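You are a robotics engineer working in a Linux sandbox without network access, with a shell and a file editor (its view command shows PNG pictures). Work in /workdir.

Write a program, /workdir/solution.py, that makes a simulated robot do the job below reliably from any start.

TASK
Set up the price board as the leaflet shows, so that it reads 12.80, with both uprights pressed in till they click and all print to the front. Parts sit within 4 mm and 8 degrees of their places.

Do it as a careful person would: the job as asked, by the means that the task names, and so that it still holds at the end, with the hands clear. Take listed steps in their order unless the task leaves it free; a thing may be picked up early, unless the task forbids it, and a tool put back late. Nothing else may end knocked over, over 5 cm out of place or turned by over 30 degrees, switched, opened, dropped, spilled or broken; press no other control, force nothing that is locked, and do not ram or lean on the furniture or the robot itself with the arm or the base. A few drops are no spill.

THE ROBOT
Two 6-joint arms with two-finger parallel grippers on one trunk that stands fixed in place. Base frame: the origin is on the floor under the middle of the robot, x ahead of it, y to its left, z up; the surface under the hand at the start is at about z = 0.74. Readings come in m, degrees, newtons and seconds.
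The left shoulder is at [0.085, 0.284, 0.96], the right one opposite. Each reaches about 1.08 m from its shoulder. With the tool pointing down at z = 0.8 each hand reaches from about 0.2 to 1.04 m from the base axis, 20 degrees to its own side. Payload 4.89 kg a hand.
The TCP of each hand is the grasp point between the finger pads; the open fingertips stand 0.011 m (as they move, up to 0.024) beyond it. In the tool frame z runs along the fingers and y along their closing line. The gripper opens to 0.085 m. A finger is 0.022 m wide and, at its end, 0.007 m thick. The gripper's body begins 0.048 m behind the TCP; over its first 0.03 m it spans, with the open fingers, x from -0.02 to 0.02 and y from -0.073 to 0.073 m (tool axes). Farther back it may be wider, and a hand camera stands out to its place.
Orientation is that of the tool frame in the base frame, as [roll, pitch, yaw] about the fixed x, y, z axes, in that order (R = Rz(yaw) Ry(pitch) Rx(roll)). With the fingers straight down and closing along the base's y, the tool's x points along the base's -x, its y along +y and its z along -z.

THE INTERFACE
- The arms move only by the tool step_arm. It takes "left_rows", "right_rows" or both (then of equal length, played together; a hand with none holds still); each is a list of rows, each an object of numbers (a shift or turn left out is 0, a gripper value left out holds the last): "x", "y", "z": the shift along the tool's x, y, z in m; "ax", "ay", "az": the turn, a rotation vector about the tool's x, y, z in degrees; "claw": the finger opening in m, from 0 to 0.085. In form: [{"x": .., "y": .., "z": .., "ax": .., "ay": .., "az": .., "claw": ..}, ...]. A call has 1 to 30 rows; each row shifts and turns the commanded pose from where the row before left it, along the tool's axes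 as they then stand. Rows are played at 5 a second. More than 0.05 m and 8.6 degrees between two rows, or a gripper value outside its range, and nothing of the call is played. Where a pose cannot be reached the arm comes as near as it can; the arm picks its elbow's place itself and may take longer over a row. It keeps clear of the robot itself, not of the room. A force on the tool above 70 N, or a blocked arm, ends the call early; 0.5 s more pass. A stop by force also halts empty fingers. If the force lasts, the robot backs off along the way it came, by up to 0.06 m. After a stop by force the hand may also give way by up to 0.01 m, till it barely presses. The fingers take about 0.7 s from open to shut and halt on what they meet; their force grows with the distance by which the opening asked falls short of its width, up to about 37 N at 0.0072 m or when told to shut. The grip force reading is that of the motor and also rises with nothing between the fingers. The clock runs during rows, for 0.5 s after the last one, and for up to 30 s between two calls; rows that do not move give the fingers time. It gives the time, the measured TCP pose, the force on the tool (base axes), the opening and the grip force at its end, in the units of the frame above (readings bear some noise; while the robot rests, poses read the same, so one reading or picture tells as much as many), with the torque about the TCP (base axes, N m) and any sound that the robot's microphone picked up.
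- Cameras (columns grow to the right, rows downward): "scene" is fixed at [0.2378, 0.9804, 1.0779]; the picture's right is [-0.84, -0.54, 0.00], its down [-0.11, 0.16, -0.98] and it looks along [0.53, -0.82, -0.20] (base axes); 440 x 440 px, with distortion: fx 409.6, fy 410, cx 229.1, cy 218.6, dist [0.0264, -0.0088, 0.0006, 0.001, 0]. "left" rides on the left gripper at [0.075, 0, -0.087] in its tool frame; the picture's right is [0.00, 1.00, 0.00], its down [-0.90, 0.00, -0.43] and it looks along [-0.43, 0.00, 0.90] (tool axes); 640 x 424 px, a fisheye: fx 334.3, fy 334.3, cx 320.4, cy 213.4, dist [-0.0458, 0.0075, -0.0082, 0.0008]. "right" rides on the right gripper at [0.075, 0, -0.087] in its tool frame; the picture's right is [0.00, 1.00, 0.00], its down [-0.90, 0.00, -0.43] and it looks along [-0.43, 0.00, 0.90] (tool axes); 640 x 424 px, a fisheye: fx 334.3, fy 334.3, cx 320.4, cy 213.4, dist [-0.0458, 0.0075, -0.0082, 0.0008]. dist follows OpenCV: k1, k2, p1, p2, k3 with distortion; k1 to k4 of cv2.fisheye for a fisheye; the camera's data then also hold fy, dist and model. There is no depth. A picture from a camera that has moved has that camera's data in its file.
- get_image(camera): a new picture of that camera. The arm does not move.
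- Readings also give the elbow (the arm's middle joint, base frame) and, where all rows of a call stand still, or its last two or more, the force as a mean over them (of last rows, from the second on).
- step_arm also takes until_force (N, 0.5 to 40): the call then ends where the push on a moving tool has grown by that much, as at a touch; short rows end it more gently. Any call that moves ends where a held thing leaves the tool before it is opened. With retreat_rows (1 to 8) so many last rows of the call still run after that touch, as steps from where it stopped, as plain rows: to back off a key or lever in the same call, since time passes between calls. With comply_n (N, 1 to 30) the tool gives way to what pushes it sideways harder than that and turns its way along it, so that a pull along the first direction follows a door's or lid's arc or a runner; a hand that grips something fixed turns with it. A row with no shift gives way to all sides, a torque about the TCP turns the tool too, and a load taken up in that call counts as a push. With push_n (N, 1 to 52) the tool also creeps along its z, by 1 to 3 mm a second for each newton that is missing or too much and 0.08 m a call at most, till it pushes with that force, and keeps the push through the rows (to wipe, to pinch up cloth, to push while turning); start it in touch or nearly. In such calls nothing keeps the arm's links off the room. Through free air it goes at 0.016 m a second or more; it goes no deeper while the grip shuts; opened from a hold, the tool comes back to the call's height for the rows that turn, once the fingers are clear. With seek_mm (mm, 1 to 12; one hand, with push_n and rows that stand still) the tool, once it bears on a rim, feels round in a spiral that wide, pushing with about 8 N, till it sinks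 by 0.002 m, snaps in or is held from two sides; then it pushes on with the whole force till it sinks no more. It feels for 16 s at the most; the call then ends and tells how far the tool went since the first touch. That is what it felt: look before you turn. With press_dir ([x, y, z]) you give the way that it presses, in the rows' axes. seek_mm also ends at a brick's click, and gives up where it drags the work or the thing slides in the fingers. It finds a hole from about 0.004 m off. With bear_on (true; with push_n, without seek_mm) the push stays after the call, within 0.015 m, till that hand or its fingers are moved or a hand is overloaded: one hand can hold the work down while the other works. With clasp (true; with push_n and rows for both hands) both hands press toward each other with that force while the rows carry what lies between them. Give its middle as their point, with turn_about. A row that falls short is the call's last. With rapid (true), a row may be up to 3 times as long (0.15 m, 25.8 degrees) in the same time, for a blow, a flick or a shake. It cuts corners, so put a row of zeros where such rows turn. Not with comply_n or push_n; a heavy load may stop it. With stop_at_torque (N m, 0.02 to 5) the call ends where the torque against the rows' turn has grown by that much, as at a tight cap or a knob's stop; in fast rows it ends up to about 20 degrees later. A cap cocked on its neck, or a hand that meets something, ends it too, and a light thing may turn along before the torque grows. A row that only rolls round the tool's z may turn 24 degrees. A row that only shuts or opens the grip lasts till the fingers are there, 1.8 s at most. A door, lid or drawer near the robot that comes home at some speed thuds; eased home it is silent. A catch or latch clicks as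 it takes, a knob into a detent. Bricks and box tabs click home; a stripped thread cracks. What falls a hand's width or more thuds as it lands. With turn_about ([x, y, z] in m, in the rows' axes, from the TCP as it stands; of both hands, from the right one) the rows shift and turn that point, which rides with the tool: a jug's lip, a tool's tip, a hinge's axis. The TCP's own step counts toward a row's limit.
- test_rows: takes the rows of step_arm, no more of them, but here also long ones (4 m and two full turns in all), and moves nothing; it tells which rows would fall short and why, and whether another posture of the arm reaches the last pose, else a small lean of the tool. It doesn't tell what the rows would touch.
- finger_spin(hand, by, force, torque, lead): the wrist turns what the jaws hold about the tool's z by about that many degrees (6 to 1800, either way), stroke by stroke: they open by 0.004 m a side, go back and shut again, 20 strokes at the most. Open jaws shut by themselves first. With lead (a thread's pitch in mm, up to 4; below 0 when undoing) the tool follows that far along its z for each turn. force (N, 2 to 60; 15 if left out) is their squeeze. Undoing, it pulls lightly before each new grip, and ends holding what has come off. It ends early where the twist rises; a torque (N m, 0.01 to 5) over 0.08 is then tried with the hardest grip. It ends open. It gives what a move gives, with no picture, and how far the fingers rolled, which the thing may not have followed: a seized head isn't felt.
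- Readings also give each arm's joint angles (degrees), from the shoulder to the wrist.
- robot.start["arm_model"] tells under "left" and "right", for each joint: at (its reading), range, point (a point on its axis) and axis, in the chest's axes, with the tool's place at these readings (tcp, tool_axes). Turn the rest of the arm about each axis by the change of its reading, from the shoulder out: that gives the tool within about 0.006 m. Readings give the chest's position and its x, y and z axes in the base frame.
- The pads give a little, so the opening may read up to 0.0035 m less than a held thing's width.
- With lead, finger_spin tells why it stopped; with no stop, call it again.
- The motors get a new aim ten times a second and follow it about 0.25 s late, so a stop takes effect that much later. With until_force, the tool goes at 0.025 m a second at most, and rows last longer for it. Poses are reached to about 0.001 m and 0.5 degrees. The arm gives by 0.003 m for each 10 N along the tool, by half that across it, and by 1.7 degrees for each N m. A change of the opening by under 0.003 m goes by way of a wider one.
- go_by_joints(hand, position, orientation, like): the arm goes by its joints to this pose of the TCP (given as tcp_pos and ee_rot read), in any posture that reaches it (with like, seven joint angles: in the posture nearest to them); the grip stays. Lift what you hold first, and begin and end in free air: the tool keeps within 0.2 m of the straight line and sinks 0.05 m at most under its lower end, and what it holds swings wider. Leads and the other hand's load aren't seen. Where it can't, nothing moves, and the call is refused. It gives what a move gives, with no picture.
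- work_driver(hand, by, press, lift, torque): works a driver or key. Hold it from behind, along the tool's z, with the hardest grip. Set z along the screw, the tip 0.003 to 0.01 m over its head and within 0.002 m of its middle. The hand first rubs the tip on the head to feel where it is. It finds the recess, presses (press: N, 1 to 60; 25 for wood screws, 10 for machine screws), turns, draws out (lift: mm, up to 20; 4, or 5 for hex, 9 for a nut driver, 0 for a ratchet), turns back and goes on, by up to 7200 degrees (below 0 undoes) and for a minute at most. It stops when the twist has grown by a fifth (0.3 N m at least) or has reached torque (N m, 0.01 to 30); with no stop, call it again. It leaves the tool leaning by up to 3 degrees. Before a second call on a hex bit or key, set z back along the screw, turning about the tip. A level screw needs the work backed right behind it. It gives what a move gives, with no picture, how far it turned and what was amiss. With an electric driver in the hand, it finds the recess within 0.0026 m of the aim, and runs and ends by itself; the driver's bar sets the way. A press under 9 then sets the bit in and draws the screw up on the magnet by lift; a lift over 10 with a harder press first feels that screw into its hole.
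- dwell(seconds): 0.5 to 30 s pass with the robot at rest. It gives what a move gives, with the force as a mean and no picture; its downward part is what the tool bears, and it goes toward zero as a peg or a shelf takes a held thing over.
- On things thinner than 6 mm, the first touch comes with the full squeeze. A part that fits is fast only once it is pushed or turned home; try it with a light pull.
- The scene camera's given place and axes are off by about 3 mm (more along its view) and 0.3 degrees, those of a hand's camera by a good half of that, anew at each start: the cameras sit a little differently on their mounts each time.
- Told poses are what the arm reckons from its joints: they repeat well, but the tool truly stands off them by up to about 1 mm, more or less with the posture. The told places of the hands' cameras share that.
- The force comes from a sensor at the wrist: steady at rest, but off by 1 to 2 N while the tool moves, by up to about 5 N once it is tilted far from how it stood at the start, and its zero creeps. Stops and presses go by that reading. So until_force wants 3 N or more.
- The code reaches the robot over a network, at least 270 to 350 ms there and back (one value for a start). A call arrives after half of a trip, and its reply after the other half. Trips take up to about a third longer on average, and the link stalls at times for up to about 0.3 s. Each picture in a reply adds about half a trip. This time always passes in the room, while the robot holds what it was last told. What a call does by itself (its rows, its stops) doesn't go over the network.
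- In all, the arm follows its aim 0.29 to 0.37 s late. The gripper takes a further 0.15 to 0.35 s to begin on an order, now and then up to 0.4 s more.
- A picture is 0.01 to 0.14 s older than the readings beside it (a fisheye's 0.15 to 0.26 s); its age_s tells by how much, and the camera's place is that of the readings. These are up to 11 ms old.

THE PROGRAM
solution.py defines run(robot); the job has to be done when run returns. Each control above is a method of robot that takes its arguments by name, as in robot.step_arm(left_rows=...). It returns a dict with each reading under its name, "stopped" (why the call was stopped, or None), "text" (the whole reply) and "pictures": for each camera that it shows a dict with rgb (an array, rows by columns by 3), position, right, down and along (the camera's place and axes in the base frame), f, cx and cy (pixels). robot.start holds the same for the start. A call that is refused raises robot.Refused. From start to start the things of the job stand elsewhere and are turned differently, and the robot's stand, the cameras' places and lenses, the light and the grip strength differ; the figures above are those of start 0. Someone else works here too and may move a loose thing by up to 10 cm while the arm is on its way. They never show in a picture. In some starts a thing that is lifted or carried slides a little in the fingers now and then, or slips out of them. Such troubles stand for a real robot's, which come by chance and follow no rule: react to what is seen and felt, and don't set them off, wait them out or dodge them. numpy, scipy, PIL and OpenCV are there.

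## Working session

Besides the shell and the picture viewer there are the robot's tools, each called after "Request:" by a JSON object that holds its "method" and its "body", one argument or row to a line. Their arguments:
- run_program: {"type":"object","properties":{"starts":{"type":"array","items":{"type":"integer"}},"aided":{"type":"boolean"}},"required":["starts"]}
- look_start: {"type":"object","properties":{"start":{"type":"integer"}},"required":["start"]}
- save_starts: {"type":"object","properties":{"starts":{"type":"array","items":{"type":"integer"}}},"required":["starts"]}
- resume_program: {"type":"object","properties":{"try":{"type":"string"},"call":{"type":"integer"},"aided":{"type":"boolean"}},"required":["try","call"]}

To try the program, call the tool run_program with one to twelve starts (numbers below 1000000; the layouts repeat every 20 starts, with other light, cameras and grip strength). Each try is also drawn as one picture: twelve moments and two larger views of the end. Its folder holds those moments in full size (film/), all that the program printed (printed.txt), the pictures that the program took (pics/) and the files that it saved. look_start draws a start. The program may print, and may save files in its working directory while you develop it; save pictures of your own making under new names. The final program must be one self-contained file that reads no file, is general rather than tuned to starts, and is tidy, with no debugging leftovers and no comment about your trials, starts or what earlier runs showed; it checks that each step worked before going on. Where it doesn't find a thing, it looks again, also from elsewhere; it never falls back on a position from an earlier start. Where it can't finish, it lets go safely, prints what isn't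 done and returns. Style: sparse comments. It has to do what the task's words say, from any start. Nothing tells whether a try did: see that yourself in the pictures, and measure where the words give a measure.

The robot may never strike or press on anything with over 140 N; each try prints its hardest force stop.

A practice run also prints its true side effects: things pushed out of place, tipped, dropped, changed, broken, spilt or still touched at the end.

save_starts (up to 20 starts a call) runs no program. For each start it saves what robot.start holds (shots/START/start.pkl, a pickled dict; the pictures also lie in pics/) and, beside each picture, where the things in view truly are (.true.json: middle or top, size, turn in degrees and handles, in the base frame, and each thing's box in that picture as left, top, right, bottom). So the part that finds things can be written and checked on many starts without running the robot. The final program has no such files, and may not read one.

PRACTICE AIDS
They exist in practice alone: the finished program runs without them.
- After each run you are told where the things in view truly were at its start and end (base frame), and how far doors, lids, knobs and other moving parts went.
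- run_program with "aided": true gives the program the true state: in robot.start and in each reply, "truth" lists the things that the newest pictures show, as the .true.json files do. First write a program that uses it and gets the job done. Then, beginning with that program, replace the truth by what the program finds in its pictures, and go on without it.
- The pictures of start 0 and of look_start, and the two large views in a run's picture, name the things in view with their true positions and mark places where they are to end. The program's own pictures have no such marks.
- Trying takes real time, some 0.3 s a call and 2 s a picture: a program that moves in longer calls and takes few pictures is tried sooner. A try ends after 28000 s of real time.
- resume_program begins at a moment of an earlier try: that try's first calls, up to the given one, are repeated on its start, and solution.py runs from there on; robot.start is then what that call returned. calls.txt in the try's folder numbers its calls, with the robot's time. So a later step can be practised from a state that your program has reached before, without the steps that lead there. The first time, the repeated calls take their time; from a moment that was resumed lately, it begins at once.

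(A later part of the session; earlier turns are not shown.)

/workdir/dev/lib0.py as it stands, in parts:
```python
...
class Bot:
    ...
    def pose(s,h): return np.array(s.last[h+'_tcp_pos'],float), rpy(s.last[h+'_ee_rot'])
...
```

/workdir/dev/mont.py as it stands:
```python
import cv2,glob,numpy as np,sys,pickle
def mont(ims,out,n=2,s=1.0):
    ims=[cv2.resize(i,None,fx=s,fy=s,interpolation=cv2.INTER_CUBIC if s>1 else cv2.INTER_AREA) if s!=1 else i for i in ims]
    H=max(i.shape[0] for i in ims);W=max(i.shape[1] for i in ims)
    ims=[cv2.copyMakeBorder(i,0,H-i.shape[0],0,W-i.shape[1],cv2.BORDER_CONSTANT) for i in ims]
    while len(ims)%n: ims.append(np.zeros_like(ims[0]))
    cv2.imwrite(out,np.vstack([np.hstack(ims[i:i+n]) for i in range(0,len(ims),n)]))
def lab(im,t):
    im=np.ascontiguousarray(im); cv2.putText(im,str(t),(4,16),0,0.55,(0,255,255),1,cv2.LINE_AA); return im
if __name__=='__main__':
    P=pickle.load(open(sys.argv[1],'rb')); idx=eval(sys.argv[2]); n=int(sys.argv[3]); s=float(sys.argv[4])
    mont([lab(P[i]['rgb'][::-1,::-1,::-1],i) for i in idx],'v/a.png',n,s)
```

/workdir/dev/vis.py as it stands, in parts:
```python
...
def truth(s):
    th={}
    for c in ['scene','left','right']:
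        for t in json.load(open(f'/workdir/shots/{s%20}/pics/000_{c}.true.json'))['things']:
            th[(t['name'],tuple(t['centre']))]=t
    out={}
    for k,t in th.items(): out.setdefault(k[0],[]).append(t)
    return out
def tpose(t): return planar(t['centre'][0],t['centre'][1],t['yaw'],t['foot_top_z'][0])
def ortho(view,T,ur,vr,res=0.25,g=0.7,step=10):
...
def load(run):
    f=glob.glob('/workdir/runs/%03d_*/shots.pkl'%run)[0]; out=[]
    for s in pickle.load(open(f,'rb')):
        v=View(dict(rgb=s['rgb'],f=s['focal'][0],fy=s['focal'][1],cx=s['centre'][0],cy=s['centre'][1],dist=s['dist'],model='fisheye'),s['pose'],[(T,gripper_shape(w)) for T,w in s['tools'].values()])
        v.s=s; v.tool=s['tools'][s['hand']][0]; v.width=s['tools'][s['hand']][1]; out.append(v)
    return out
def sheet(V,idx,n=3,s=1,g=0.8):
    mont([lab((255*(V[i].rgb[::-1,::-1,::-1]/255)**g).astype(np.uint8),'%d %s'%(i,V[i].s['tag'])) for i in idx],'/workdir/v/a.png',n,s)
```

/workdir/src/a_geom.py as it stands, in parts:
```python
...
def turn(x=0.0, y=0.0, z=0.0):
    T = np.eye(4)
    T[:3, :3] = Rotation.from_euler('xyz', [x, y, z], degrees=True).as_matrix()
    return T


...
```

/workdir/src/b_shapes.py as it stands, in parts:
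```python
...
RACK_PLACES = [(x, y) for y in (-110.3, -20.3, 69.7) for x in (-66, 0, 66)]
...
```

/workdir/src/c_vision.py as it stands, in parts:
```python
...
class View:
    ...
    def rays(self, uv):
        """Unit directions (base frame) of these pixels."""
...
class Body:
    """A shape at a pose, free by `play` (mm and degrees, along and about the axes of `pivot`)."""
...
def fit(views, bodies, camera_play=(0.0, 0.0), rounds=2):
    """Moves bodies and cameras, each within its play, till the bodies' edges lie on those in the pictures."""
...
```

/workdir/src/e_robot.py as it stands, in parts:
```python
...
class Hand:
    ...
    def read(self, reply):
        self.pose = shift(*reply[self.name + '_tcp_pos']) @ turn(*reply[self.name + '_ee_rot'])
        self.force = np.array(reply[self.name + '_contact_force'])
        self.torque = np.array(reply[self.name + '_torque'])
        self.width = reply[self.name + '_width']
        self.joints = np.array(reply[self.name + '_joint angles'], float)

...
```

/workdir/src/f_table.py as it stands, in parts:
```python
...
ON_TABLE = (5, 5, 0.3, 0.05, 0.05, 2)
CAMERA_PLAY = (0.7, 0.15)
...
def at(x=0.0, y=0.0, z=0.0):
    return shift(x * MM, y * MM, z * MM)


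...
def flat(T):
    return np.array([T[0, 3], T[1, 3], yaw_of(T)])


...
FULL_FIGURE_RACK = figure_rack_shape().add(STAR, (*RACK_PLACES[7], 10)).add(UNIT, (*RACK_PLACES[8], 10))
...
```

```bash
cd /workdir; cat src/c_vision.py src/d_search.py
```

```text
# ---------------------------------------------------------------- pictures and edge fitting

class View:
    """A picture with its camera. `screens` are (pose, shape) pairs that hide what lies behind them."""

    def __init__(self, picture, pose=None, screens=()):
        self.rgb = picture['rgb'].astype(np.float32)
        self.focal = np.array([picture['f'], picture.get('fy', picture['f'])])
        self.centre = np.array([picture['cx'], picture['cy']])
        self.dist = np.asarray(picture.get('dist', np.zeros(5)), float)
        self.fisheye = picture.get('model') == 'fisheye'
        self.pose = camera_pose(picture) if pose is None else pose
        self.screens = list(screens)

    def project(self, points, pose=None):
        q = apply(inv(self.pose if pose is None else pose), points)
        r = np.hypot(q[..., 0], q[..., 1]) + 1e-12
        angle = np.arctan2(r, q[..., 2])
        k = self.dist
        if self.fisheye:
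            a = np.minimum(angle, 1.3) ** 2
            rho = angle * (1 + a * (k[0] + a * (k[1] + a * (k[2] + a * k[3]))))
        else:
            t = np.tan(np.minimum(angle, 1.0))
            rho = t * (1 + t * t * (k[0] + t * t * k[1]))
        return self.centre + self.focal * q[..., :2] * (rho / r)[..., None]

    def inside(self, uv, margin=4):
        h, w = self.rgb.shape[:2]
        ok = (uv[..., 0] > margin) & (uv[..., 0] < w - margin) & (uv[..., 1] > margin) & (uv[..., 1] < h - margin)
        return ok & (np.linalg.norm((uv - self.centre) / self.focal, axis=-1) < 0.94)

    def rays(self, uv):
        """Unit directions (base frame) of these pixels."""
        angles = np.linspace(0, 1.25 if self.fisheye else 0.95, 400)
        radii = self.project(np.c_[np.sin(angles), 0 * angles, np.cos(angles)], np.eye(4))[:, 0] - self.centre[0]
        d = (uv - self.centre) / self.focal
        r = np.linalg.norm(d, axis=-1, keepdims=True) + 1e-9
        angle = np.interp(r, radii / self.focal[0], angles)
        return np.concatenate([d / r * np.sin(angle), np.cos(angle)], -1) @ self.pose[:3, :3].T

    def sample(self, uv, image=None):
        image = self.rgb if image is None else image
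        flat = uv.reshape(-1, 2).astype(np.float32)
        grid = np.pad(flat, ((0, -len(flat) % 512), (0, 0))).reshape(-1, 512, 2)
        out = cv2.remap(image, grid, None, cv2.INTER_CUBIC, borderMode=cv2.BORDER_REPLICATE)
        return out.reshape((-1,) + image.shape[2:])[:len(flat)].reshape(uv.shape[:-1] + image.shape[2:])

    def clear(self, points, others=()):
        """Which points are in the picture with nothing known in front of them."""
        ok = self.inside(self.project(points))
        for pose, shape in self.screens + list(others):
            ok[ok] = ~shape.hides(apply(inv(pose), self.pose[:3, 3]), apply(inv(pose), points[ok]))
        return ok


def camera_pose(picture):
    T = shift(*picture['position'])
    T[:3, :3] = Rotation.from_matrix(np.array([picture[k] for k in ('right', 'down', 'along')]).T).as_matrix()
    return T


class Body:
    """A shape at a pose, free by `play` (mm and degrees, along and about the axes of `pivot`)."""

    def __init__(self, shape, pose, play=(0,) * 6, pivot=np.eye(4), reach=8):
        self.shape, self.pose, self.pivot, self.reach = shape, pose, pivot, reach
        self.play = np.array(play, float) * np.repeat([MM, DEG], 3)
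        self.match = 0.0
        self.seen = 0

    def moved(self, v):
        return self.pose @ self.pivot @ twist(v) @ inv(self.pivot)


class Trace:
    """Short pieces of a body's edges in one view, with the picture's contrast across each piece."""
    STEP = 0.5

    def __init__(self, view, body, others, reach):
        self.view, self.body = view, body
        shape = body.shape
        ends = apply(body.pose, shape.edges)
        pixels = np.linalg.norm(np.diff(view.project(ends), axis=1)[:, 0], axis=1)
        count = np.where(pixels > 6, np.clip(np.round(pixels / 12), 1, 30), 0).astype(int)
        self.edge = np.repeat(np.arange(len(ends)), count)
        index = np.arange(len(self.edge)) - np.repeat(np.cumsum(count) - count, count)
        trim = np.minimum(2.0 / np.maximum(pixels, 1), 0.3)[self.edge, None]
        along = trim + (1 - 2 * trim) * (index[:, None] + np.linspace(0.1, 0.9, 5)) / count[self.edge, None]
        a, b = shape.edges[self.edge, 0, None], shape.edges[self.edge, 1, None]
        local = a + (b - a) * along[..., None]
        world = apply(body.pose, local)
        ok = view.clear(world[:, ::2].reshape(-1, 3), others).reshape(-1, 3).all(1)
        self.edge, self.along, self.local = self.edge[ok], along[ok, 2], local[ok, 2]
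        self.size = len(self.edge)
        if not self.size:
            return
        uv = view.project(world[ok])
        tangent = uv[:, -1] - uv[:, 0]
        self.normal = tangent[:, ::-1] * [-1, 1] / np.linalg.norm(tangent, axis=1, keepdims=True)
        self.uv = uv[:, 2]
        self.offsets = np.arange(-reach - 3, reach + 3.01, self.STEP)
        across = self.offsets[:, None] * self.normal[:, None, None, :]
        profile = view.sample(uv[:, :, None, :] + across).mean(1)
        slope = gaussian_filter1d(profile, 0.7 / self.STEP, axis=1, order=1, mode='nearest') / self.STEP
        level = 25 + gaussian_filter1d(profile.mean(2), 12 / self.STEP, axis=1, mode='nearest')
        to_eye = apply(inv(body.pose), view.pose[:3, 3]) - self.local
        crease = (np.einsum('mfc,mc->mf', shape.faces[self.edge], to_eye) > 0).all(1)
        tint = shape.tints[self.edge] * ~crease[:, None]
        inward = view.project(apply(body.pose, self.local + 0.3 * MM * shape.inward[self.edge])) - self.uv
        signed = np.einsum('mtc,mc->mt', slope, tint) * np.sign((inward * self.normal).sum(1))[:, None]
        grey = slope.mean(2, keepdims=True)
        plain = np.linalg.norm(grey + 1.5 * (slope - grey), axis=2) / np.sqrt(3)
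        self.contrast = np.where(tint.any(1)[:, None], np.maximum(signed, 0), plain) / level
        self.worth = self.contrast / (self.contrast + 0.04)
        self.expected = np.zeros(self.size)

    def score(self, moves):
        """Mean worth of the pieces for each row of pixel moves along their normals."""
        i = np.clip(np.round((moves - self.offsets[0]) / self.STEP).astype(int), 0, len(self.offsets) - 1)
        return self.worth[np.arange(self.size), i].mean(-1)

    def align(self, reach, swing):
        """Best slide and turn of the whole outline in the picture."""
        steps = np.arange(-reach, reach + 0.01, 1.0)
        arm = self.uv - self.uv.mean(0)
        spin = arm[:, 0] * self.normal[:, 1] - arm[:, 1] * self.normal[:, 0]
        spin /= max(np.abs(spin).max(), 1.0)
        grid = np.array(list(itertools.product(steps, steps, np.arange(-swing, swing + 0.01, 1.0))))
        moves = grid @ np.c_[self.normal, spin].T
        self.expected = moves[np.argmax(self.score(moves) - 0.03 * (grid ** 2).sum(1) / max(reach, 1) ** 2)]

    def peaks(self, width):
        """The edge nearest to where each piece is expected, and its weight."""
        c = self.contrast
        top = np.zeros_like(c, bool)
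        top[:, 1:-1] = (c[:, 1:-1] > c[:, :-2]) & (c[:, 1:-1] >= c[:, 2:])
        merit = top * self.worth * np.exp(-0.5 * ((self.offsets - self.expected[:, None]) / width) ** 2)
        i = np.clip(merit.argmax(1), 1, len(self.offsets) - 2)
        m = np.arange(self.size)
        left, mid, right = c[m, i - 1], c[m, i], c[m, i + 1]
        fine = np.clip(0.5 * (right - left) / np.maximum(2 * mid - left - right, 1e-9), -0.5, 0.5)
        weight = np.where((merit[m, i] > 0.03) & (mid > 0.012), self.worth[m, i], 0.0)
        return self.offsets[i] + fine * self.STEP, weight


def fit(views, bodies, camera_play=(0.0, 0.0), rounds=2):
    """Moves bodies and cameras, each within its play, till the bodies' edges lie on those in the pictures."""
    items = list(bodies) + list(views)
    play = np.concatenate([b.play for b in bodies] + [np.repeat(np.multiply(camera_play, [MM, DEG]), 3)] * len(views))
    prior = np.diag(np.ones(len(play)))
    total = np.zeros(len(play))
    normal = prior
    for lap in range(rounds):
        solids = [(b.pose, b.shape) for b in bodies]
        traces = [Trace(v, b, solids, 2 * b.reach if lap == 0 else 3)
                  for v in views for b in bodies if len(b.shape.edges)]
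        traces = [t for t in traces if t.size >= 3]
        if not traces:
            break
        blocks = []
        for t in traces:
            if lap == 0:
                t.align(t.body.reach, t.body.reach // 2 if t.body.play[3:].max() > 0.5 * DEG else 0)
            J = np.zeros((t.size, len(play)))
            world = apply(t.body.pose, t.local)
            for k, e in enumerate(np.eye(6) * 1e-5):
                J[:, 6 * items.index(t.body) + k] = \
                    ((t.view.project(apply(t.body.moved(e), t.local)) - t.uv) * t.normal).sum(1)
                J[:, 6 * items.index(t.view) + k] = \
                    ((t.view.project(world, t.view.pose @ twist(e)) - t.uv) * t.normal).sum(1)
            blocks.append(J * play / 1e-5)
        J = np.vstack(blocks)
        for width in (2.0, 1.5, 1.0, 0.8) if lap == 0 else (1.2, 0.9, 0.7):
            found, weight = map(np.concatenate, zip(*[t.peaks(width) for t in traces]))
            miss = found - np.concatenate([t.expected for t in traces])
            for _ in range(3):
                w = weight / (1 + (miss / (0.6 * width)) ** 2) / 0.7 ** 2
                normal = J.T @ (J * w[:, None]) + prior
                x = np.linalg.solve(normal, J.T @ (w * found) - total)
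                miss = found - J @ x
            for t, block in zip(traces, blocks):
                t.expected = block @ x
        total += x
        good = np.split((np.abs(miss) < 1.0) & (weight > 0.3), np.cumsum([t.size for t in traces])[:-1])
        for b in bodies:
            own = np.concatenate([g for t, g in zip(traces, good) if t.body is b] + [np.zeros(0, bool)])
            b.seen, b.match = int(own.sum()), own.sum() / max(len(own), 1)
        for item, v in zip(items, (x * play).reshape(-1, 6)):
            item.pose = item.moved(v) if isinstance(item, Body) else item.pose @ twist(v)
    spread = np.sqrt(np.diag(np.linalg.inv(normal))) * play
    for b, s in zip(bodies, spread.reshape(-1, 6)):
        b.spread = s / np.repeat([MM, DEG], 3)


# ---------------------------------------------------------------- finding things by their colours

CELL = 0.004
TABLE_AREA = (0.32, 1.32), (-0.8, 0.8)


def ramp(value, zero, one):
    return np.clip((value - zero) / (one - zero), 0, 1)


def colour_maps(view, table):
    """For each colour a map from -1 (absent) to 1, measured against the table's colour; 0 behind the hands."""
    if hasattr(view, 'maps'):
        return view.maps
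    h, w = view.rgb.shape[:2]
    coarse = np.stack(np.meshgrid(np.arange(1.5, w, 4), np.arange(1.5, h, 4)), -1)
    rays = view.rays(coarse).reshape(-1, 3)
    spots = view.pose[:3, 3] + rays * np.clip((table - view.pose[2, 3]) / np.minimum(rays[:, 2:], -1e-3), 0, 2)
    free = view.clear(spots).reshape(coarse.shape[:2])
    log = np.log(cv2.GaussianBlur(view.rgb, (0, 0), 0.7) + 8)
    ground = log[2::4, 2::4][free & ((spots[:, 0] > 0.5) & (spots[:, 0] < 1.15)).reshape(free.shape)]
    if len(ground) < 100:
        ground = log[2::4, 2::4].reshape(-1, 3)
    ground = ground[np.ptp(ground, axis=1) < 0.35]
    ground = ground[ground[:, 1] >= np.percentile(ground[:, 1], 90) - 0.35]
    r, g, b = np.moveaxis(log - np.median(ground, axis=0), -1, 0)
    light = (r + g + b) / 3
    grey = ramp(np.maximum(np.abs(r - g), np.abs(r - b)), 0.42, 0.28)
    maps = dict(red=ramp(r - g, 0.5, 0.75) * ramp(g - b, 0.45, 0.3),
                orange=ramp(r - g, 0.4, 0.6) * ramp(g - b, 0.3, 0.45),
                yellow=ramp(g - b, 0.3, 0.55) * ramp(r - g, 0.55, 0.4),
                blue=ramp(b - r, 0.25, 0.45),
                dark=ramp(light, -0.4, -0.65) * grey,
                pale=ramp(light, -0.6, -0.4) * grey)
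    free = cv2.erode(cv2.resize(free.astype(np.uint8), (w, h), interpolation=cv2.INTER_NEAREST), np.ones((7, 7)))
    view.maps = {name: ((2 * m - 1) * free).astype(np.float32) for name, m in maps.items()}
    view.free = free.astype(np.float32)
    return view.maps


def colour_at(views, table, colour, points):
    """The colour map's mean over the views at these points; 0 where none of them sees."""
    total, count = np.zeros(points.shape[:-1], np.float32), np.zeros(points.shape[:-1], np.float32)
    for view in views:
        layer = colour_maps(view, table)[colour]
        uv = view.project(points)
        u, v = np.moveaxis(np.clip(np.round(uv), 0, np.array(layer.shape[::-1]) - 1).astype(int), -1, 0)
        seen = view.inside(uv)
        total += layer[v, u] * seen
        count += view.free[v, u] * seen
    return total / np.maximum(count, 1)


def search(views, table, pattern, yaws, near=None, radius=0.15, count=1):
    """The best (score, pose) pairs for a pattern: a list of (colour, weight, height, points), in mm."""
    area = TABLE_AREA if near is None else [span(c, 2 * radius + 0.4) for c in near[:2]]
    xs, ys = (np.arange(*limits, CELL) for limits in area)
    grid = np.stack(np.meshgrid(xs, ys, [table], indexing='ij'), -1)[:, :, 0]
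    layers = {key: np.pad(colour_at(views, table, key[0], grid + UP * key[1] * MM), 60)
              for key in {(colour, height) for colour, _, height, _ in pattern}}
    scores = np.zeros((len(yaws), len(xs), len(ys)), np.float32)
    for score, yaw in zip(scores, yaws):
        for colour, weight, height, points in pattern:
            cells = np.round(np.array(points) * MM @ turn(z=yaw)[:2, :2].T / CELL).astype(int) + 60
            part = sum(layers[colour, height][i:i + len(xs), j:j + len(ys)] for i, j in cells)
            score += part * (weight / len(points))
    scores /= sum(abs(part[1]) for part in pattern)
    if near is not None:
        scores[:, np.linalg.norm(grid[..., :2] - near[:2], axis=-1) > radius] = -1
    found = []
    for _ in range(count):
        k, i, j = np.unravel_index(scores.argmax(), scores.shape)
        k0, i0, j0 = max(k - 3, 0), max(i - 6, 0), max(j - 6, 0)
        peak = np.maximum(scores[k0:k + 4, i0:i + 7, j0:j + 7] - scores[k, i, j] + 0.03, 0)
        dk, di, dj = np.tensordot(np.indices(peak.shape), peak, 3) / peak.sum()
        yaw = yaws[k0] + dk * (yaws[1] - yaws[0])
        found.append((float(scores[k, i, j]), planar(xs[i0] + di * CELL, ys[j0] + dj * CELL, yaw, table)))
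        scores[:, max(i - 15, 0):i + 16, max(j - 15, 0):j + 16] = -1
    return found


def lattice(xs, ys):
    return list(itertools.product(xs, ys))


def frame_points(half_x, half_y):
    t = np.linspace(-0.95, 0.95, 9)
    return lattice(t * half_x, (-half_y, half_y)) + lattice((-half_x, half_x), t * half_y)


BASE_PATTERN = [('red', 3, 30, lattice(np.linspace(-120, 120, 15), (-45, -35))),
                ('red', -1, 30, lattice(np.linspace(-110, 110, 7), (-70, -12))),
                ('red', -0.5, 30, lattice((-138, 138), (-44, -36))),
                ('dark', 2, 12, lattice(np.linspace(-126, 126, 9), (0, 30, 57))),
                ('dark', -1, 12, frame_points(147, 77))]
FRAME_RACK_PATTERN = [('blue', 2, 8, frame_points(134, 139)), ('blue', -2, 8, frame_points(148, 153)),
                      ('blue', 1, 8, lattice(np.linspace(-100, 100, 5), (-75, -15, 70)))]
FIGURE_RACK_PATTERN = [('yellow', 1, z, [(x + dx, y) for x, y in RACK_PLACES[:6] for dx in (-16, 16)])
                       for z in (30, 45, 60, 73)]
FIGURE_RACK_PATTERN += [('yellow', -0.5, 73, [(x + dx, y + 16) for x, y in RACK_PLACES[:6] for dx in (-12, 12)]),
                        ('orange', 0.7, 45, lattice((-12, 12), (70,))), ('orange', 0.3, 90, lattice((-8, 8), (70,)))]
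RAIL_PATTERN = [('dark', 3, 24, lattice(np.linspace(-122, 122, 15), (-7, 7))),
                ('dark', -2, 24, lattice(np.linspace(-120, 120, 9), (-34, 34))),
                ('dark', -0.6, 24, lattice((-144, 144), (-4, 4)))]
```

```bash
cd /workdir; cat src/e_robot.py src/f_table.py
```

```text
# ---------------------------------------------------------------- the robot

class Trouble(Exception):
    """A step did not work."""


class Hand:
    def __init__(self, name, start):
        self.name = name
        self.side = 1 if name == 'left' else -1
        self.read(start)
        self.aim = self.pose
        self.claw = 0.085
        self.mount = inv(self.pose) @ camera_pose(start['pictures'][name])
        self.mend = np.eye(4)
        self.mends = []
        self.model = {k: np.array(v, float) for k, v in start['arm_model'][name].items()}
        self.chest = np.array(start['chest position'])

    def read(self, reply):
        self.pose = shift(*reply[self.name + '_tcp_pos']) @ turn(*reply[self.name + '_ee_rot'])
        self.force = np.array(reply[self.name + '_contact_force'])
        self.torque = np.array(reply[self.name + '_torque'])
        self.width = reply[self.name + '_width']
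        self.joints = np.array(reply[self.name + '_joint angles'], float)

    def calibrate(self, picture):
        """Corrects the camera's told place by where it sees its own open fingers."""
        view, fingers = View(picture), Body(open_fingers_shape(), self.pose, reach=12)
        fit([view], [fingers], (2.0, 0.25), rounds=3)
        if fingers.match > 0.6:
            self.mends.append(untwist(inv(camera_pose(picture)) @ view.pose))
            self.mend = twist(np.median(self.mends, axis=0))

    def chain(self, joints):
        """The tool's pose, and each joint's point and axis, at these joint angles."""
        m = self.model
        T = shift(*self.chest)
        points, axes = [], []
        for point, axis, change in zip(m['point'], m['axis'], (joints - m['at']) * DEG):
            points.append(apply(T, point))
            axes.append(T[:3, :3] @ axis)
            K = np.cross(np.eye(3), axis / max(np.linalg.norm(axis), 1e-9))
            step = np.eye(4)
            step[:3, :3] += np.sin(change) * K + (1 - np.cos(change)) * K @ K
            step[:3, 3] = point - step[:3, :3] @ point
            T = T @ step
        tool = shift(*m['tcp'])
        tool[:3, :3] = m['tool_axes'].T
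        return T @ tool, np.array(points), np.array(axes)

    def solve(self, goal, joints):
        """Joint angles near the given ones that reach the pose, or None."""
        for _ in range(25):
            T, points, axes = self.chain(joints)
            error = np.r_[goal[:3, 3] - T[:3, 3], 0.3 * Rotation.from_matrix(goal[:3, :3] @ T[:3, :3].T).as_rotvec()]
            if np.linalg.norm(error) < 0.0005:
                return joints
            J = np.c_[np.cross(axes, T[:3, 3] - points), 0.3 * axes].T
            step = J.T @ np.linalg.solve(J @ J.T + 1e-4 * np.eye(6), error) / DEG
            joints = joints + step / max(1.0, np.abs(step).max() / 20)
        return None

    def ease(self, poses, joints=None):
        """The least margin (degrees) to a joint's limit or a stretched or flipped posture along these poses."""
        joints = self.joints if joints is None else joints
        low, high = self.model['range'].T
        at, least = self.chain(joints)[0], np.inf
        for goal in poses:
            for T in between(at, goal, 0.12, 25):
                joints = self.solve(T, joints)
                if joints is None:
                    return -1.0
                room = np.minimum(joints - low, high - joints)[high > low]
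                least = min(least, room.min(), joints[3] - 12, joints[5] - 15, 165 - joints[5])
            at = goal
        return least

    def route(self, goal, height, start=None):
        """Up to `height`, across and down to the goal; the wrist turns the way round that it can."""
        start = self.aim if start is None else start
        first, last = (shift(z=max(height - T[2, 3], 0)) @ T for T in (start, goal))
        direct = [first, last, goal]
        if self.ease(direct) > 5:
            return direct
        return [first, shift(*(first[:3, 3] + last[:3, 3]) / 2) @ DOWN, last, goal]


def between(A, B, step, spin):
    """Poses on the straight way from A to B, B included."""
    way = B[:3, 3] - A[:3, 3]
    swing = untwist(inv(A) @ B)[3:]
    n = int(max(1, np.ceil(np.linalg.norm(way) / step - 1e-6), np.ceil(np.linalg.norm(swing) / DEG / spin - 1e-6)))
    return [shift(*way * i / n) @ A @ twist(np.r_[0, 0, 0, swing * i / n]) for i in range(1, n + 1)]


class Rig:
    def __init__(self, robot):
        self.robot = robot
        self.left, self.right = self.hands = [Hand(name, robot.start) for name in ('left', 'right')]
        self.reply = robot.start

    def other(self, hand):
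        return self.left if hand is self.right else self.right

    def take(self, reply):
        self.reply = reply
        for hand in self.hands:
            hand.read(reply)

    def play(self, paths, **options):
        """Plays lists of poses, one for each hand named. Returns why it was stopped, or None."""
        length = max(map(len, paths.values()))
        for first in range(0, length, 30):
            rows, played = {}, {}
            for hand, path in paths.items():
                played[hand] = [hand.aim] + [path[min(i, len(path) - 1)] for i in range(first, min(first + 30, length))]
                steps = [untwist(inv(A) @ B) / np.repeat([1, DEG], 3) for A, B in zip(played[hand], played[hand][1:])]
                rows[hand.name + '_rows'] = [dict(zip(('x', 'y', 'z', 'ax', 'ay', 'az'), map(float, s)),
                                                  claw=float(hand.claw)) for s in steps]
            self.take(self.robot.step_arm(**rows, **options))
            stopped = self.reply['stopped']
            for hand, path in played.items():
                if stopped and "row's line" in stopped:
                    fine = [T for A, B in zip(path, path[1:]) for T in between(A, B, 0.0002, 0.2)]
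                    hand.aim = min(fine, key=lambda T: np.linalg.norm((T - hand.pose)[:3] * [0.1, 0.1, 0.1, 1]))
                elif stopped or apart(path[-1], hand.pose)[0] > 0.004 + 0.0004 * np.linalg.norm(hand.force):
                    hand.aim = hand.pose
                else:
                    hand.aim = path[-1]
            if stopped:
                return stopped
        return None

    def move(self, routes, step=0.045, spin=8.0, settle=2, **options):
        paths = {}
        for hand, route in routes.items():
            route = [hand.aim] + [B for A, B in zip([hand.aim] + list(route), route[:-1]) if not np.allclose(A, B)] \
                + [route[-1]]
            paths[hand] = [T for A, B in zip(route, route[1:]) for T in between(A, B, step, spin)] + route[-1:] * settle
        return self.play(paths, **options)

    def go(self, hand, *route, claw=None, **options):
        if claw is not None:
            hand.claw = claw
        return self.move({hand: route}, **options)

    def grip(self, hand, claw):
        self.go(hand, hand.aim, claw=claw, settle=0)

    def rest(self, seconds=0.5):
        self.take(self.robot.dwell(seconds=seconds))

    def look(self, hand, picture=None):
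        picture = picture or self.robot.get_image(camera=hand.name)['pictures'][hand.name]
        if hand.width > 0.084 and len(hand.mends) < 5:
            hand.calibrate(picture)
        screens = [(h.pose, gripper_shape(h.width)) for h in self.hands]
        return View(picture, camera_pose(picture) @ hand.mend, screens)

    def viewpoint(self, hand, eye, target, yaw=0.0):
        """The tool pose that puts the hand's camera at `eye`, looking at `target`."""
        along = np.subtract(target, eye) / np.linalg.norm(np.subtract(target, eye))
        right = turn(z=yaw)[:3, 1]
        right = right - along * (along @ right)
        right /= np.linalg.norm(right)
        T = shift(*eye)
        T[:3, :3] = np.c_[right, np.cross(along, right), along]
        return T @ inv(hand.mount)


# ---------------------------------------------------------------- the table and what stands on it

FACING = -90.0
ALL_YAWS, RACK_YAWS = np.arange(0, 360, 3.0), np.arange(FACING - 40, FACING + 41, 2.0)
ON_TABLE = (5, 5, 0.3, 0.05, 0.05, 2)
CAMERA_PLAY = (0.7, 0.15)
HIGH = 1.04


def at(x=0.0, y=0.0, z=0.0):
    return shift(x * MM, y * MM, z * MM)


def outline(half_x, half_y):
    return np.array([(x, y, 0) for x, y in frame_points(half_x, half_y) + lattice((-half_x, half_x), (-half_y, half_y))])


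def floor_gap(poses, half, obstacles):
    """For a rectangle at each of these (x, y, yaw), its distance from the nearest (pose, half sizes) rectangle."""
    def distance(points, sizes):
        over = np.abs(points) - sizes
        return (np.linalg.norm(np.maximum(over, 0), axis=-1) + np.minimum(over.max(-1), 0)).min(-1)

    def pairs(z):
        return np.stack([z.real, z.imag], -1)

    poses = np.asarray(poses, float)
    middle, spin = (poses[..., 0] + 1j * poses[..., 1])[..., None], np.exp(1j * poses[..., 2:] * DEG)
    least = np.full(poses.shape[:-1], np.inf)
    for T, sizes in obstacles:
        other, other_spin = T[0, 3] + 1j * T[1, 3], np.exp(1j * yaw_of(T) * DEG)
        own, its = outline(*half) @ [1, 1j, 0], outline(*sizes) @ [1, 1j, 0]
        least = np.minimum(least, distance(pairs((middle + spin * own - other) / other_spin), sizes))
        least = np.minimum(least, distance(pairs((other + other_spin * its - middle) / spin), half))
    return least


def flat(T):
    return np.array([T[0, 3], T[1, 3], yaw_of(T)])


class Table:
    """Where things are, as last seen."""

    def __init__(self, rig):
        self.rig = rig
        self.z = 0.74
        self.edge = None
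        self.base = self.figure_rack = self.frame_rack = self.rail = None
        self.tiles = [Body(TILE, None) for _ in range(6)] + [Body(UNIT, None), Body(STAR, None)]
        self.frame_parts = [Body(s, None) for s in (UPRIGHT, UPRIGHT, NAME_PANEL, OFFER_PANEL)]

    def survey(self):
        rig = self.rig
        views = [rig.look(hand, rig.robot.start['pictures'][hand.name]) for hand in rig.hands]
        for eye_x, aim_x, eye_y, aim_y in ((0.42, 0.76, 0.3, 0.25), (0.66, 1.05, 0.2, 0.12), (0.52, 0.7, 0.2, 0.0),
                                           (0.64, 1.0, 0.45, 0.5)):
            rig.move({hand: hand.route(rig.viewpoint(hand, (eye_x, hand.side * eye_y, 1.16),
                                                     (aim_x, hand.side * aim_y, self.z)), HIGH) for hand in rig.hands})
            views += [rig.look(hand) for hand in rig.hands]
            if len(views) >= 6 and self.find_all(views):
                return
        raise Trouble('not every part was found')

    def find_all(self, views):
        self.base = self.find(views, BASE, BASE_PATTERN, ALL_YAWS, 0.55)
        self.frame_rack = self.find(views, FRAME_RACK, FRAME_RACK_PATTERN, RACK_YAWS, 0.5)
        self.figure_rack = self.find(views, FULL_FIGURE_RACK, FIGURE_RACK_PATTERN, RACK_YAWS, 0.35)
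        if self.base is None or self.frame_rack is None or self.figure_rack is None:
            return False
        self.edge = self.find_edge(views)
        self.rail = self.find_rail(views)
        return self.rail is not None

    def find(self, views, shape, pattern, yaws, least, near=None):
        score, pose = search(views, self.z, pattern, yaws, near)[0]
        if score < least:
            return None
        body = Body(shape, pose, ON_TABLE)
        fit(views, [body], CAMERA_PLAY, rounds=3)
        return body.pose if body.match > 0.35 else None

    def rail_floor(self, pose):
        return 8 * MM * np.all(np.abs(apply(inv(self.frame_rack), pose[:3, 3])[:2]) < 0.14)

    def find_rail(self, views, near=None):
        best, found = 0.9, None
        for score, pose in search(views, self.z, RAIL_PATTERN, ALL_YAWS[:60], near, count=4):
            if score > 0.5 and pose[0, 3] > self.edge and BASE.distance(apply(inv(self.base), pose[:3, 3])) > 0.005:
                body = Body(RAIL, shift(z=self.rail_floor(pose)) @ pose, ON_TABLE, reach=10)
                fit(views, [body], CAMERA_PLAY, rounds=3)
                if body.match > 0.4 and score + body.match > best:
                    best, found = score + body.match, body.pose
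        return found

    def find_edge(self, views):
        """The x of the table's front edge, between the racks."""
        racks = np.array([self.figure_rack[:3, 3], self.frame_rack[:3, 3]])
        sure = racks[:, 0].min() - 0.14
        xs, ys = np.arange(sure - 0.2, sure + 0.03, 0.002), racks[:, 1].mean() + np.linspace(-0.25, 0.25, 26)
        pale = colour_at(views, self.z, 'pale', np.stack(np.meshgrid(xs, ys, [self.z], indexing='ij'), -1)[:, :, 0])
        share = (pale > 0.5).mean(1)
        rise = share[8:] - share[:-8]
        if rise.max() < 0.3:
            return sure
        return min(sure, xs[4:-4][rise > 0.9 * rise.max()].max())

    def obstacles(self, rail=True):
        racks = [(self.figure_rack, (0.11, 0.14)), (self.frame_rack, (0.14, 0.145))]
        return racks + [(self.rail, (0.128, 0.012))] * rail

    def room(self, tool, width):
        """The gripper's distance from what stands in the racks."""
        points = apply(tool, gripper_shape(width).skin())
        return min(shape.distance(apply(inv(pose), points)).min()
                   for pose, shape in ((self.figure_rack, FULL_FIGURE_RACK), (self.frame_rack, FULL_FRAME_RACK)))


FULL_FIGURE_RACK = figure_rack_shape().add(STAR, (*RACK_PLACES[7], 10)).add(UNIT, (*RACK_PLACES[8], 10))
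for place in RACK_PLACES[:6]:
    FULL_FIGURE_RACK.add(TILE, (*place, 10))
FULL_FRAME_RACK = frame_rack_shape().add(UPRIGHT, (-50, 107, 10)).add(UPRIGHT, (50, 107, 10))
FULL_FRAME_RACK.add(NAME_PANEL, (0, 30, 8)).add(OFFER_PANEL, (0, -45, 8))
```

```bash
cd /workdir; cat dev/dbg.py dev/vis.py dev/e5.py dev/e4.py
```

```text
import pickle, atexit
np.set_printoptions(precision=2,suppress=True,linewidth=170)
SHOTS=[]
_look=Rig.look
def _look2(self,hand,*a,**k):
    v=_look(self,hand,*a,**k)
    SHOTS.append(dict(hand=hand.name,rgb=v.rgb.astype(np.uint8),focal=v.focal,centre=v.centre,dist=v.dist,pose=v.pose.copy(),mend=hand.mend.copy(),
       tools={h.name:(h.pose.copy(),h.width) for h in self.hands},t=self.reply['time'],tag=getattr(self,'tag','')))
    return v
Rig.look=_look2
def dump(): pickle.dump(SHOTS,open('shots.pkl','wb'))
def show(rig,h,t=''):
    d=untwist(h.pose@inv(shift(*h.pose[:3,3]))@inv(h.aim@inv(shift(*h.aim[:3,3]))))
    e=(h.pose[:3,3]-h.aim[:3,3])/MM; a=Rotation.from_matrix(h.pose[:3,:3]@h.aim[:3,:3].T).as_rotvec()/DEG
    extra=[l for l in rig.reply['text'].split('\n') if not l.startswith(('left','right','chest','time'))]
    print('%6.1f %s %-10s p'%(rig.reply['time'],h.name[0],t),(h.pose[:3,3]/MM).round(1),'e',e.round(1),a.round(1),'F',h.force,'T',h.torque,'w %.1f'%(h.width/MM),' '.join(extra)[:150])
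import sys,pickle,json,glob,os
sys.path.insert(0,'/workdir/dev')
from mont import mont,lab
for _f in sorted(glob.glob('/workdir/src/*.py')): exec(compile(open(_f).read(),_f,'exec'))
np.set_printoptions(precision=2,suppress=True,linewidth=170)
MOUNT0=shift(0.075,0,-0.0878); MOUNT0[:3,:3]=np.array([[0,1,0],[-0.9027,0,-0.4302],[-0.4302,0,0.9027]]).T
def mkview(p,width=0.085):
    T=camera_pose(p); tool=T@inv(MOUNT0)
    if 'read' in p:
        h=min(['left','right'],key=lambda h:np.linalg.norm(p['read'][h+'_tcp_pos']-tool[:3,3])); width=p['read'][h+'_width']
    return View(p,screens=[(tool,gripper_shape(width))])
def draw(view,bodies,s=2,crop=None,g=0.7,flip=True,dots=True):
    im=(255*(view.rgb[:,:,::-1]/255)**g).astype(np.uint8); im=cv2.resize(im,None,fx=s,fy=s,interpolation=cv2.INTER_CUBIC)
    solids=[(b.pose,b.shape) for b in bodies]; al=[]
    for b in bodies:
        if not len(b.shape.edges): continue
        t=Trace(view,b,solids,3)
        if not t.size: continue
        f,w=t.peaks(1.0); al.append(t.uv)
        for uv,n,ff,ww in zip(t.uv,t.normal,f,w):
            d=np.array([n[1],-n[0]])*2
            P=lambda q:tuple(np.round(((q+0.5)*s-0.5)*16).astype(int))
            cv2.line(im,P(uv-d),P(uv+d),(0,255,0) if abs(ff)<1 and ww>0.3 else (255,0,255),1,cv2.LINE_AA,4)
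    if crop is True and al:
        al=np.vstack(al); crop=[max(0,al[:,0].min()-15),max(0,al[:,1].min()-15),al[:,0].max()+15,al[:,1].max()+15]
    if crop is not None and crop is not True: im=im[int(crop[1]*s):int(crop[3]*s),int(crop[0]*s):int(crop[2]*s)]
    return np.ascontiguousarray(im[::-1,::-1]) if flip and view.fisheye else im
def truth(s):
    th={}
    for c in ['scene','left','right']:
        for t in json.load(open(f'/workdir/shots/{s%20}/pics/000_{c}.true.json'))['things']:
            th[(t['name'],tuple(t['centre']))]=t
    out={}
    for k,t in th.items(): out.setdefault(k[0],[]).append(t)
    return out
def tpose(t): return planar(t['centre'][0],t['centre'][1],t['yaw'],t['foot_top_z'][0])
def ortho(view,T,ur,vr,res=0.25,g=0.7,step=10):
    U,V=np.meshgrid(np.arange(ur[0],ur[1],res),np.arange(vr[1],vr[0],-res))
    im=view.sample(view.project(apply(T,np.stack([U,V,0*U],-1)*MM)))[:,:,::-1]
    im=np.ascontiguousarray((255*np.clip(im/255,0,1)**g).astype(np.uint8))
    for u in np.arange(np.ceil(ur[0]/step),ur[1]/step)*step:
        x=int(round((u-ur[0])/res)); cv2.line(im,(x,0),(x,8),(0,255,0)); cv2.putText(im,'%d'%u,(x-10,20),0,0.35,(0,255,0))
    for v in np.arange(np.ceil(vr[0]/step),vr[1]/step)*step:
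        y=int(round((vr[1]-v)/res)); cv2.line(im,(0,y),(8,y),(0,255,0)); cv2.putText(im,'%d'%v,(10,y+4),0,0.35,(0,255,0))
    return im
from scipy.optimize import least_squares
def fitdims(build,D,free,groups,laps=3,extra=[],cam=(1.0,0.15),tie=True):
    """groups: list of (views, pose). Fits dims, poses and cameras."""
    D=dict(D); groups=[[v,T] for v,T in groups]
    for lap in range(laps):
        sh=build(D); obs=[]
        for gi,g in enumerate(groups):
            b=Body(sh,g[1],(3,3,0.01,0.01,0.01,1),reach=8 if lap==0 else 2); 
            for v in g[0]:
                if not hasattr(v,'p0'): v.p0=v.pose
                v.pose=v.p0 if lap==0 else v.pose
            fit(g[0],[b],cam); g[1]=b.pose
            for v in g[0]:
                t=Trace(v,b,[(b.pose,sh)],4)
                if not t.size: continue
                f,w=t.peaks(2.0 if lap==0 else 1.2); obs.append((gi,v,t,f,w))
        def un(x):
            d=dict(D); d.update(zip(free,x[:len(free)])); return d
        n=len(free)
        def res(x):
            s=build(un(x)); r=[]
            for k,(gi,v,t,f,w) in enumerate(obs):
                P=s.edges[t.edge,0]*(1-t.along[:,None])+s.edges[t.edge,1]*t.along[:,None]
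                c=x[n+6*k:n+6*k+6]; Tc=v.pose@twist(c*np.repeat([MM,DEG],3))
                r.append(np.sqrt(w)*(((v.project(apply(groups[gi][1],P),Tc)-t.uv)*t.normal).sum(1)-f))
                r.append(0.3*untwist(inv(v.p0)@Tc)/np.repeat([cam[0]*MM,cam[1]*DEG],3))
            return np.concatenate(r+[(x[:n]-[D[k] for k in free])*0.05])
        x=least_squares(res,np.r_[[D[k] for k in free],np.zeros(6*len(obs))],loss='soft_l1',f_scale=0.3,max_nfev=15).x
        D=un(x)
        for k,o in enumerate(obs): o[1].pose=o[1].pose@twist(x[n+6*k:n+6*k+6]*np.repeat([MM,DEG],3))
        r=res(x); print('lap',lap,'med',np.median(np.abs(r[r!=0])).round(3))
    print({k:round(float(D[k]),2) for k in free})
    return D,groups
def load(run):
    f=glob.glob('/workdir/runs/%03d_*/shots.pkl'%run)[0]; out=[]
    for s in pickle.load(open(f,'rb')):
        v=View(dict(rgb=s['rgb'],f=s['focal'][0],fy=s['focal'][1],cx=s['centre'][0],cy=s['centre'][1],dist=s['dist'],model='fisheye'),s['pose'],[(T,gripper_shape(w)) for T,w in s['tools'].values()])
        v.s=s; v.tool=s['tools'][s['hand']][0]; v.width=s['tools'][s['hand']][1]; out.append(v)
    return out
def sheet(V,idx,n=3,s=1,g=0.8):
    mont([lab((255*(V[i].rgb[::-1,::-1,::-1]/255)**g).astype(np.uint8),'%d %s'%(i,V[i].s['tag'])) for i in idx],'/workdir/v/a.png',n,s)
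def run(robot):
    g=Rig(robot); t=Table(g)
    try:
        t.survey()
    except Trouble as e: print(e)
    print('edge',t.edge)
    for n in('base','figure_rack','frame_rack','rail'):
        T=getattr(t,n); print(n,None if T is None else flat(T)*[1000,1000,1])
    print([untwist(h.mend)/np.repeat([MM,DEG],3) for h in g.hands], [len(h.mends) for h in g.hands])
    L=g.left
    F=t.figure_rack
    g.go(L,*L.route(g.viewpoint(L,apply(F,(0,-0.24,0.22)),apply(F,(0,-0.03,0.04)),yaw_of(F)+90),HIGH)); g.look(L)
    g.go(L,*L.route(g.viewpoint(L,(0.45,0.2,1.15),(1.0,0.2,1.3)),HIGH)); g.look(L)
    g.go(L,g.viewpoint(L,(0.6,0.2,1.15),(1.0,0.2,1.3))); g.look(L)
    dump()
def run(robot):
    g=Rig(robot); L,R=g.left,g.right
    def go(h,*T,t='',**k): g.go(h,*T,**k); show(g,h,t)
    def rest(h): g.rest(0.6); show(g,h,'rest')
    B=planar(0.8024,0.097,-81.7,0.74)
    go(R,shift(0.5,-0.35,1.1)@DOWN)
    G=shift(0.004,-0.04,0.014+0.0237+0.002)@DOWN
    go(L,B@shift(z=0.06)@G,claw=0.04); g.look(L)
    go(L,B@G,step=0.02); rest(L)
    go(L,L.aim,claw=0); rest(L); g.look(L)
    for i in range(5):
        go(L,shift(z=0.001)@L.aim,t='lift'); rest(L)
    go(L,B@G);rest(L)
    B2=planar(0.72,0.085,-82,0.74)
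    go(L,B2@G,step=0.01,t='drag'); rest(L); g.look(L)
    for y in (-60,-30,-60,-90):
        B2=planar(0.72,0.085,y,0.74)
        g.play({L:between(L.aim,B2@G,0.01,3)}); show(g,L,'turn'); rest(L); g.look(L)
    B2=planar(0.67,0.085,-90,0.74)
    go(L,B2@G,step=0.01,t='drag'); rest(L); g.look(L)
    go(L,L.aim,claw=0.04); go(L,shift(z=0.1)@L.aim,claw=0.085)
    for h in (L,R):
        c=apply(B2,(0,0,0.03))
        go(h,shift(0.6,0.085+0.1*h.side,1.05)@DOWN)
        for yaw,back,up,side in [(0,0.1,0.22,0),(0,0.05,0.15,0.1),(0,0.05,0.15,-0.1),(0,0.2,0.12,0),(-45,0.1,0.17,0),(-90,0.1,0.2,0),(-90,0.17,0.14,0),(0,0.1,0.3,0),(45,0.1,0.17,0),(90,0.1,0.2,0),(90,0.17,0.14,0)]:
            W=turn(z=yaw)
            T=g.viewpoint(h,c+apply(W,(-back,side,up)),c+apply(W,(0.02,side,0)),yaw)
            e=h.ease([T]); print(yaw,back,up,e)
            if e<0: continue
            go(h,T); g.look(h)
        go(h,shift(0.6,0.085+0.1*h.side,1.05)@DOWN,shift(0.5,0.4*h.side,1.1)@DOWN)
    dump()
```

```bash
cd /workdir; cat > /tmp/a.py <<'E'
exec(open('/workdir/dev/vis.py').read())
print(glob.glob('/workdir/runs/006_*'))
V=load(6); print(len(V))
sheet(V,[6,7,8],2,1)
E
python3 /tmp/a.py; ls start0/pics v pics; cat dev/mont.py
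```

```text
['/workdir/runs/006_start2', '/workdir/runs/006_start17', '/workdir/runs/006_start15']
9
pics:

start0/pics:
000_left.json
000_left.png
000_right.json
000_right.png
000_scene.json
000_scene.png

v:
a.png
all_left.png
all_right.png
all_scene.png
left.png
right.png
scene.png
import cv2,glob,numpy as np,sys,pickle
def mont(ims,out,n=2,s=1.0):
    ims=[cv2.resize(i,None,fx=s,fy=s,interpolation=cv2.INTER_CUBIC if s>1 else cv2.INTER_AREA) if s!=1 else i for i in ims]
    H=max(i.shape[0] for i in ims);W=max(i.shape[1] for i in ims)
    ims=[cv2.copyMakeBorder(i,0,H-i.shape[0],0,W-i.shape[1],cv2.BORDER_CONSTANT) for i in ims]
    while len(ims)%n: ims.append(np.zeros_like(ims[0]))
    cv2.imwrite(out,np.vstack([np.hstack(ims[i:i+n]) for i in range(0,len(ims),n)]))
def lab(im,t):
    im=np.ascontiguousarray(im); cv2.putText(im,str(t),(4,16),0,0.55,(0,255,255),1,cv2.LINE_AA); return im
if __name__=='__main__':
    P=pickle.load(open(sys.argv[1],'rb')); idx=eval(sys.argv[2]); n=int(sys.argv[3]); s=float(sys.argv[4])
    mont([lab(P[i]['rgb'][::-1,::-1,::-1],i) for i in idx],'v/a.png',n,s)
```

View /workdir/v/a.png

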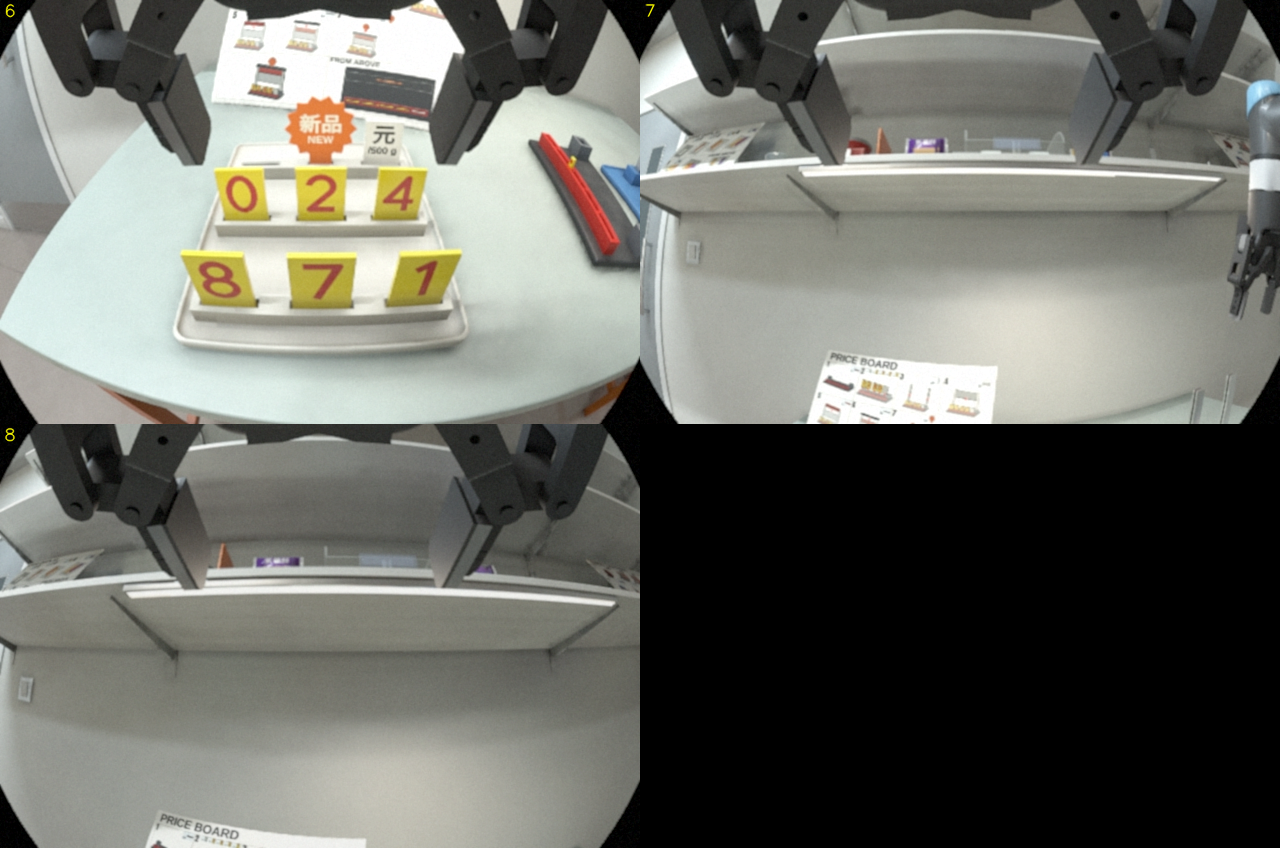

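View /workdir/start0/pics/000_scene.png

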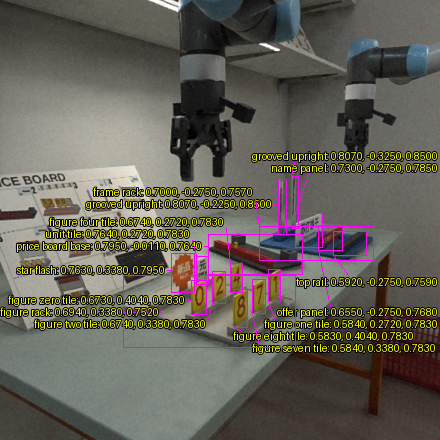

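```bash
cd /workdir; cat > /tmp/a.py <<'E'
exec(open('/workdir/dev/vis.py').read())
V=load(6)
def ray(v,x,y):
    uv=np.array([[639-x,423-y]],float); return v.pose[:3,3],v.rays(uv)[0]
def tri(a,b):
    A=np.c_[a[1],-b[1]]; t=np.linalg.lstsq(A,b[0]-a[0],rcond=None)[0]; return a[0]+t[0]*a[1],b[0]+t[1]*b[1]
print(tri(ray(V[7],788-640,172),ray(V[8],113,597-424)))
print(tri(ray(V[7],836-640,213),ray(V[8],177,654-424)))
print(tri(ray(V[7],1224-640,180),ray(V[8],615,604-424)))
tr=truth(2)
for k,v in tr.items(): print(k,v[0]['centre'],v[0]['yaw'],v[0].get('size'),v[0]['foot_top_z'])
F=tpose(tr['figure rack'][0]); 
b=Body(FULL_FIGURE_RACK,F,ON_TABLE); fit([V[6]],[b],CAMERA_PLAY,3); print(flat(b.pose),flat(F),b.match)
F=b.pose
ims=[ortho(V[6],F@at(x,y-2,10)@turn(x=90),(-40,40),(0,95),0.2) for x,y in RACK_PLACES if (x,y)!=RACK_PLACES[6]]
mont(ims,'v/a.png',4,0.8)
E
python3 /tmp/a.py
```

```text
(array([1.09, 0.59, 1.41]), array([1.09, 0.6 , 1.41]))
(array([1.48, 0.62, 1.42]), array([1.48, 0.62, 1.42]))
(array([ 1.08, -0.51,  1.4 ]), array([ 1.08, -0.51,  1.41]))
price board base [0.855, -0.025, 0.764] 173.0 [0.27, 0.13, 0.048] [0.74, 0.788]
figure one tile [0.687, 0.282, 0.783] -87.0 [0.04, 0.004, 0.066] [0.75, 0.816]
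figure two tile [0.773, 0.353, 0.783] -87.0 [0.04, 0.004, 0.066] [0.75, 0.816]
figure eight tile [0.679, 0.414, 0.783] -87.0 [0.04, 0.004, 0.066] [0.75, 0.816]
figure zero tile [0.769, 0.419, 0.783] -87.0 [0.04, 0.004, 0.066] [0.75, 0.816]
unit tile [0.866, 0.292, 0.783] -87.0 [0.04, 0.004, 0.066] [0.75, 0.816]
name panel [0.838, -0.271, 0.785] -88.0 [0.214, 0.004, 0.074] [0.748, 0.822]
offer panel [0.763, -0.273, 0.768] -88.0 [0.214, 0.004, 0.04] [0.748, 0.788]
top rail [0.634, -0.266, 0.751] 86.0 [0.256, 0.024, 0.022] [0.74, 0.762]
star flash [0.862, 0.358, 0.795] -87.0 [0.07, 0.003, 0.09] [0.75, 0.84]
grooved upright [0.914, -0.219, 0.85] -88.0 [0.02, 0.014, 0.2] [0.75, 0.95]
figure seven tile [0.683, 0.348, 0.783] -87.0 [0.04, 0.004, 0.066] [0.75, 0.816]
frame rack [0.808, -0.272, 0.757] -88.0 [0.28, 0.29, 0.034] [0.74, 0.774]
figure four tile [0.777, 0.287, 0.783] -87.0 [0.04, 0.004, 0.066] [0.75, 0.816]
figure rack [0.793, 0.354, 0.752] -87.0 [0.22, 0.28, 0.024] [0.74, 0.764]
[  0.79   0.35 -86.71] [  0.79   0.35 -87.  ] 0.7286821705426356
```

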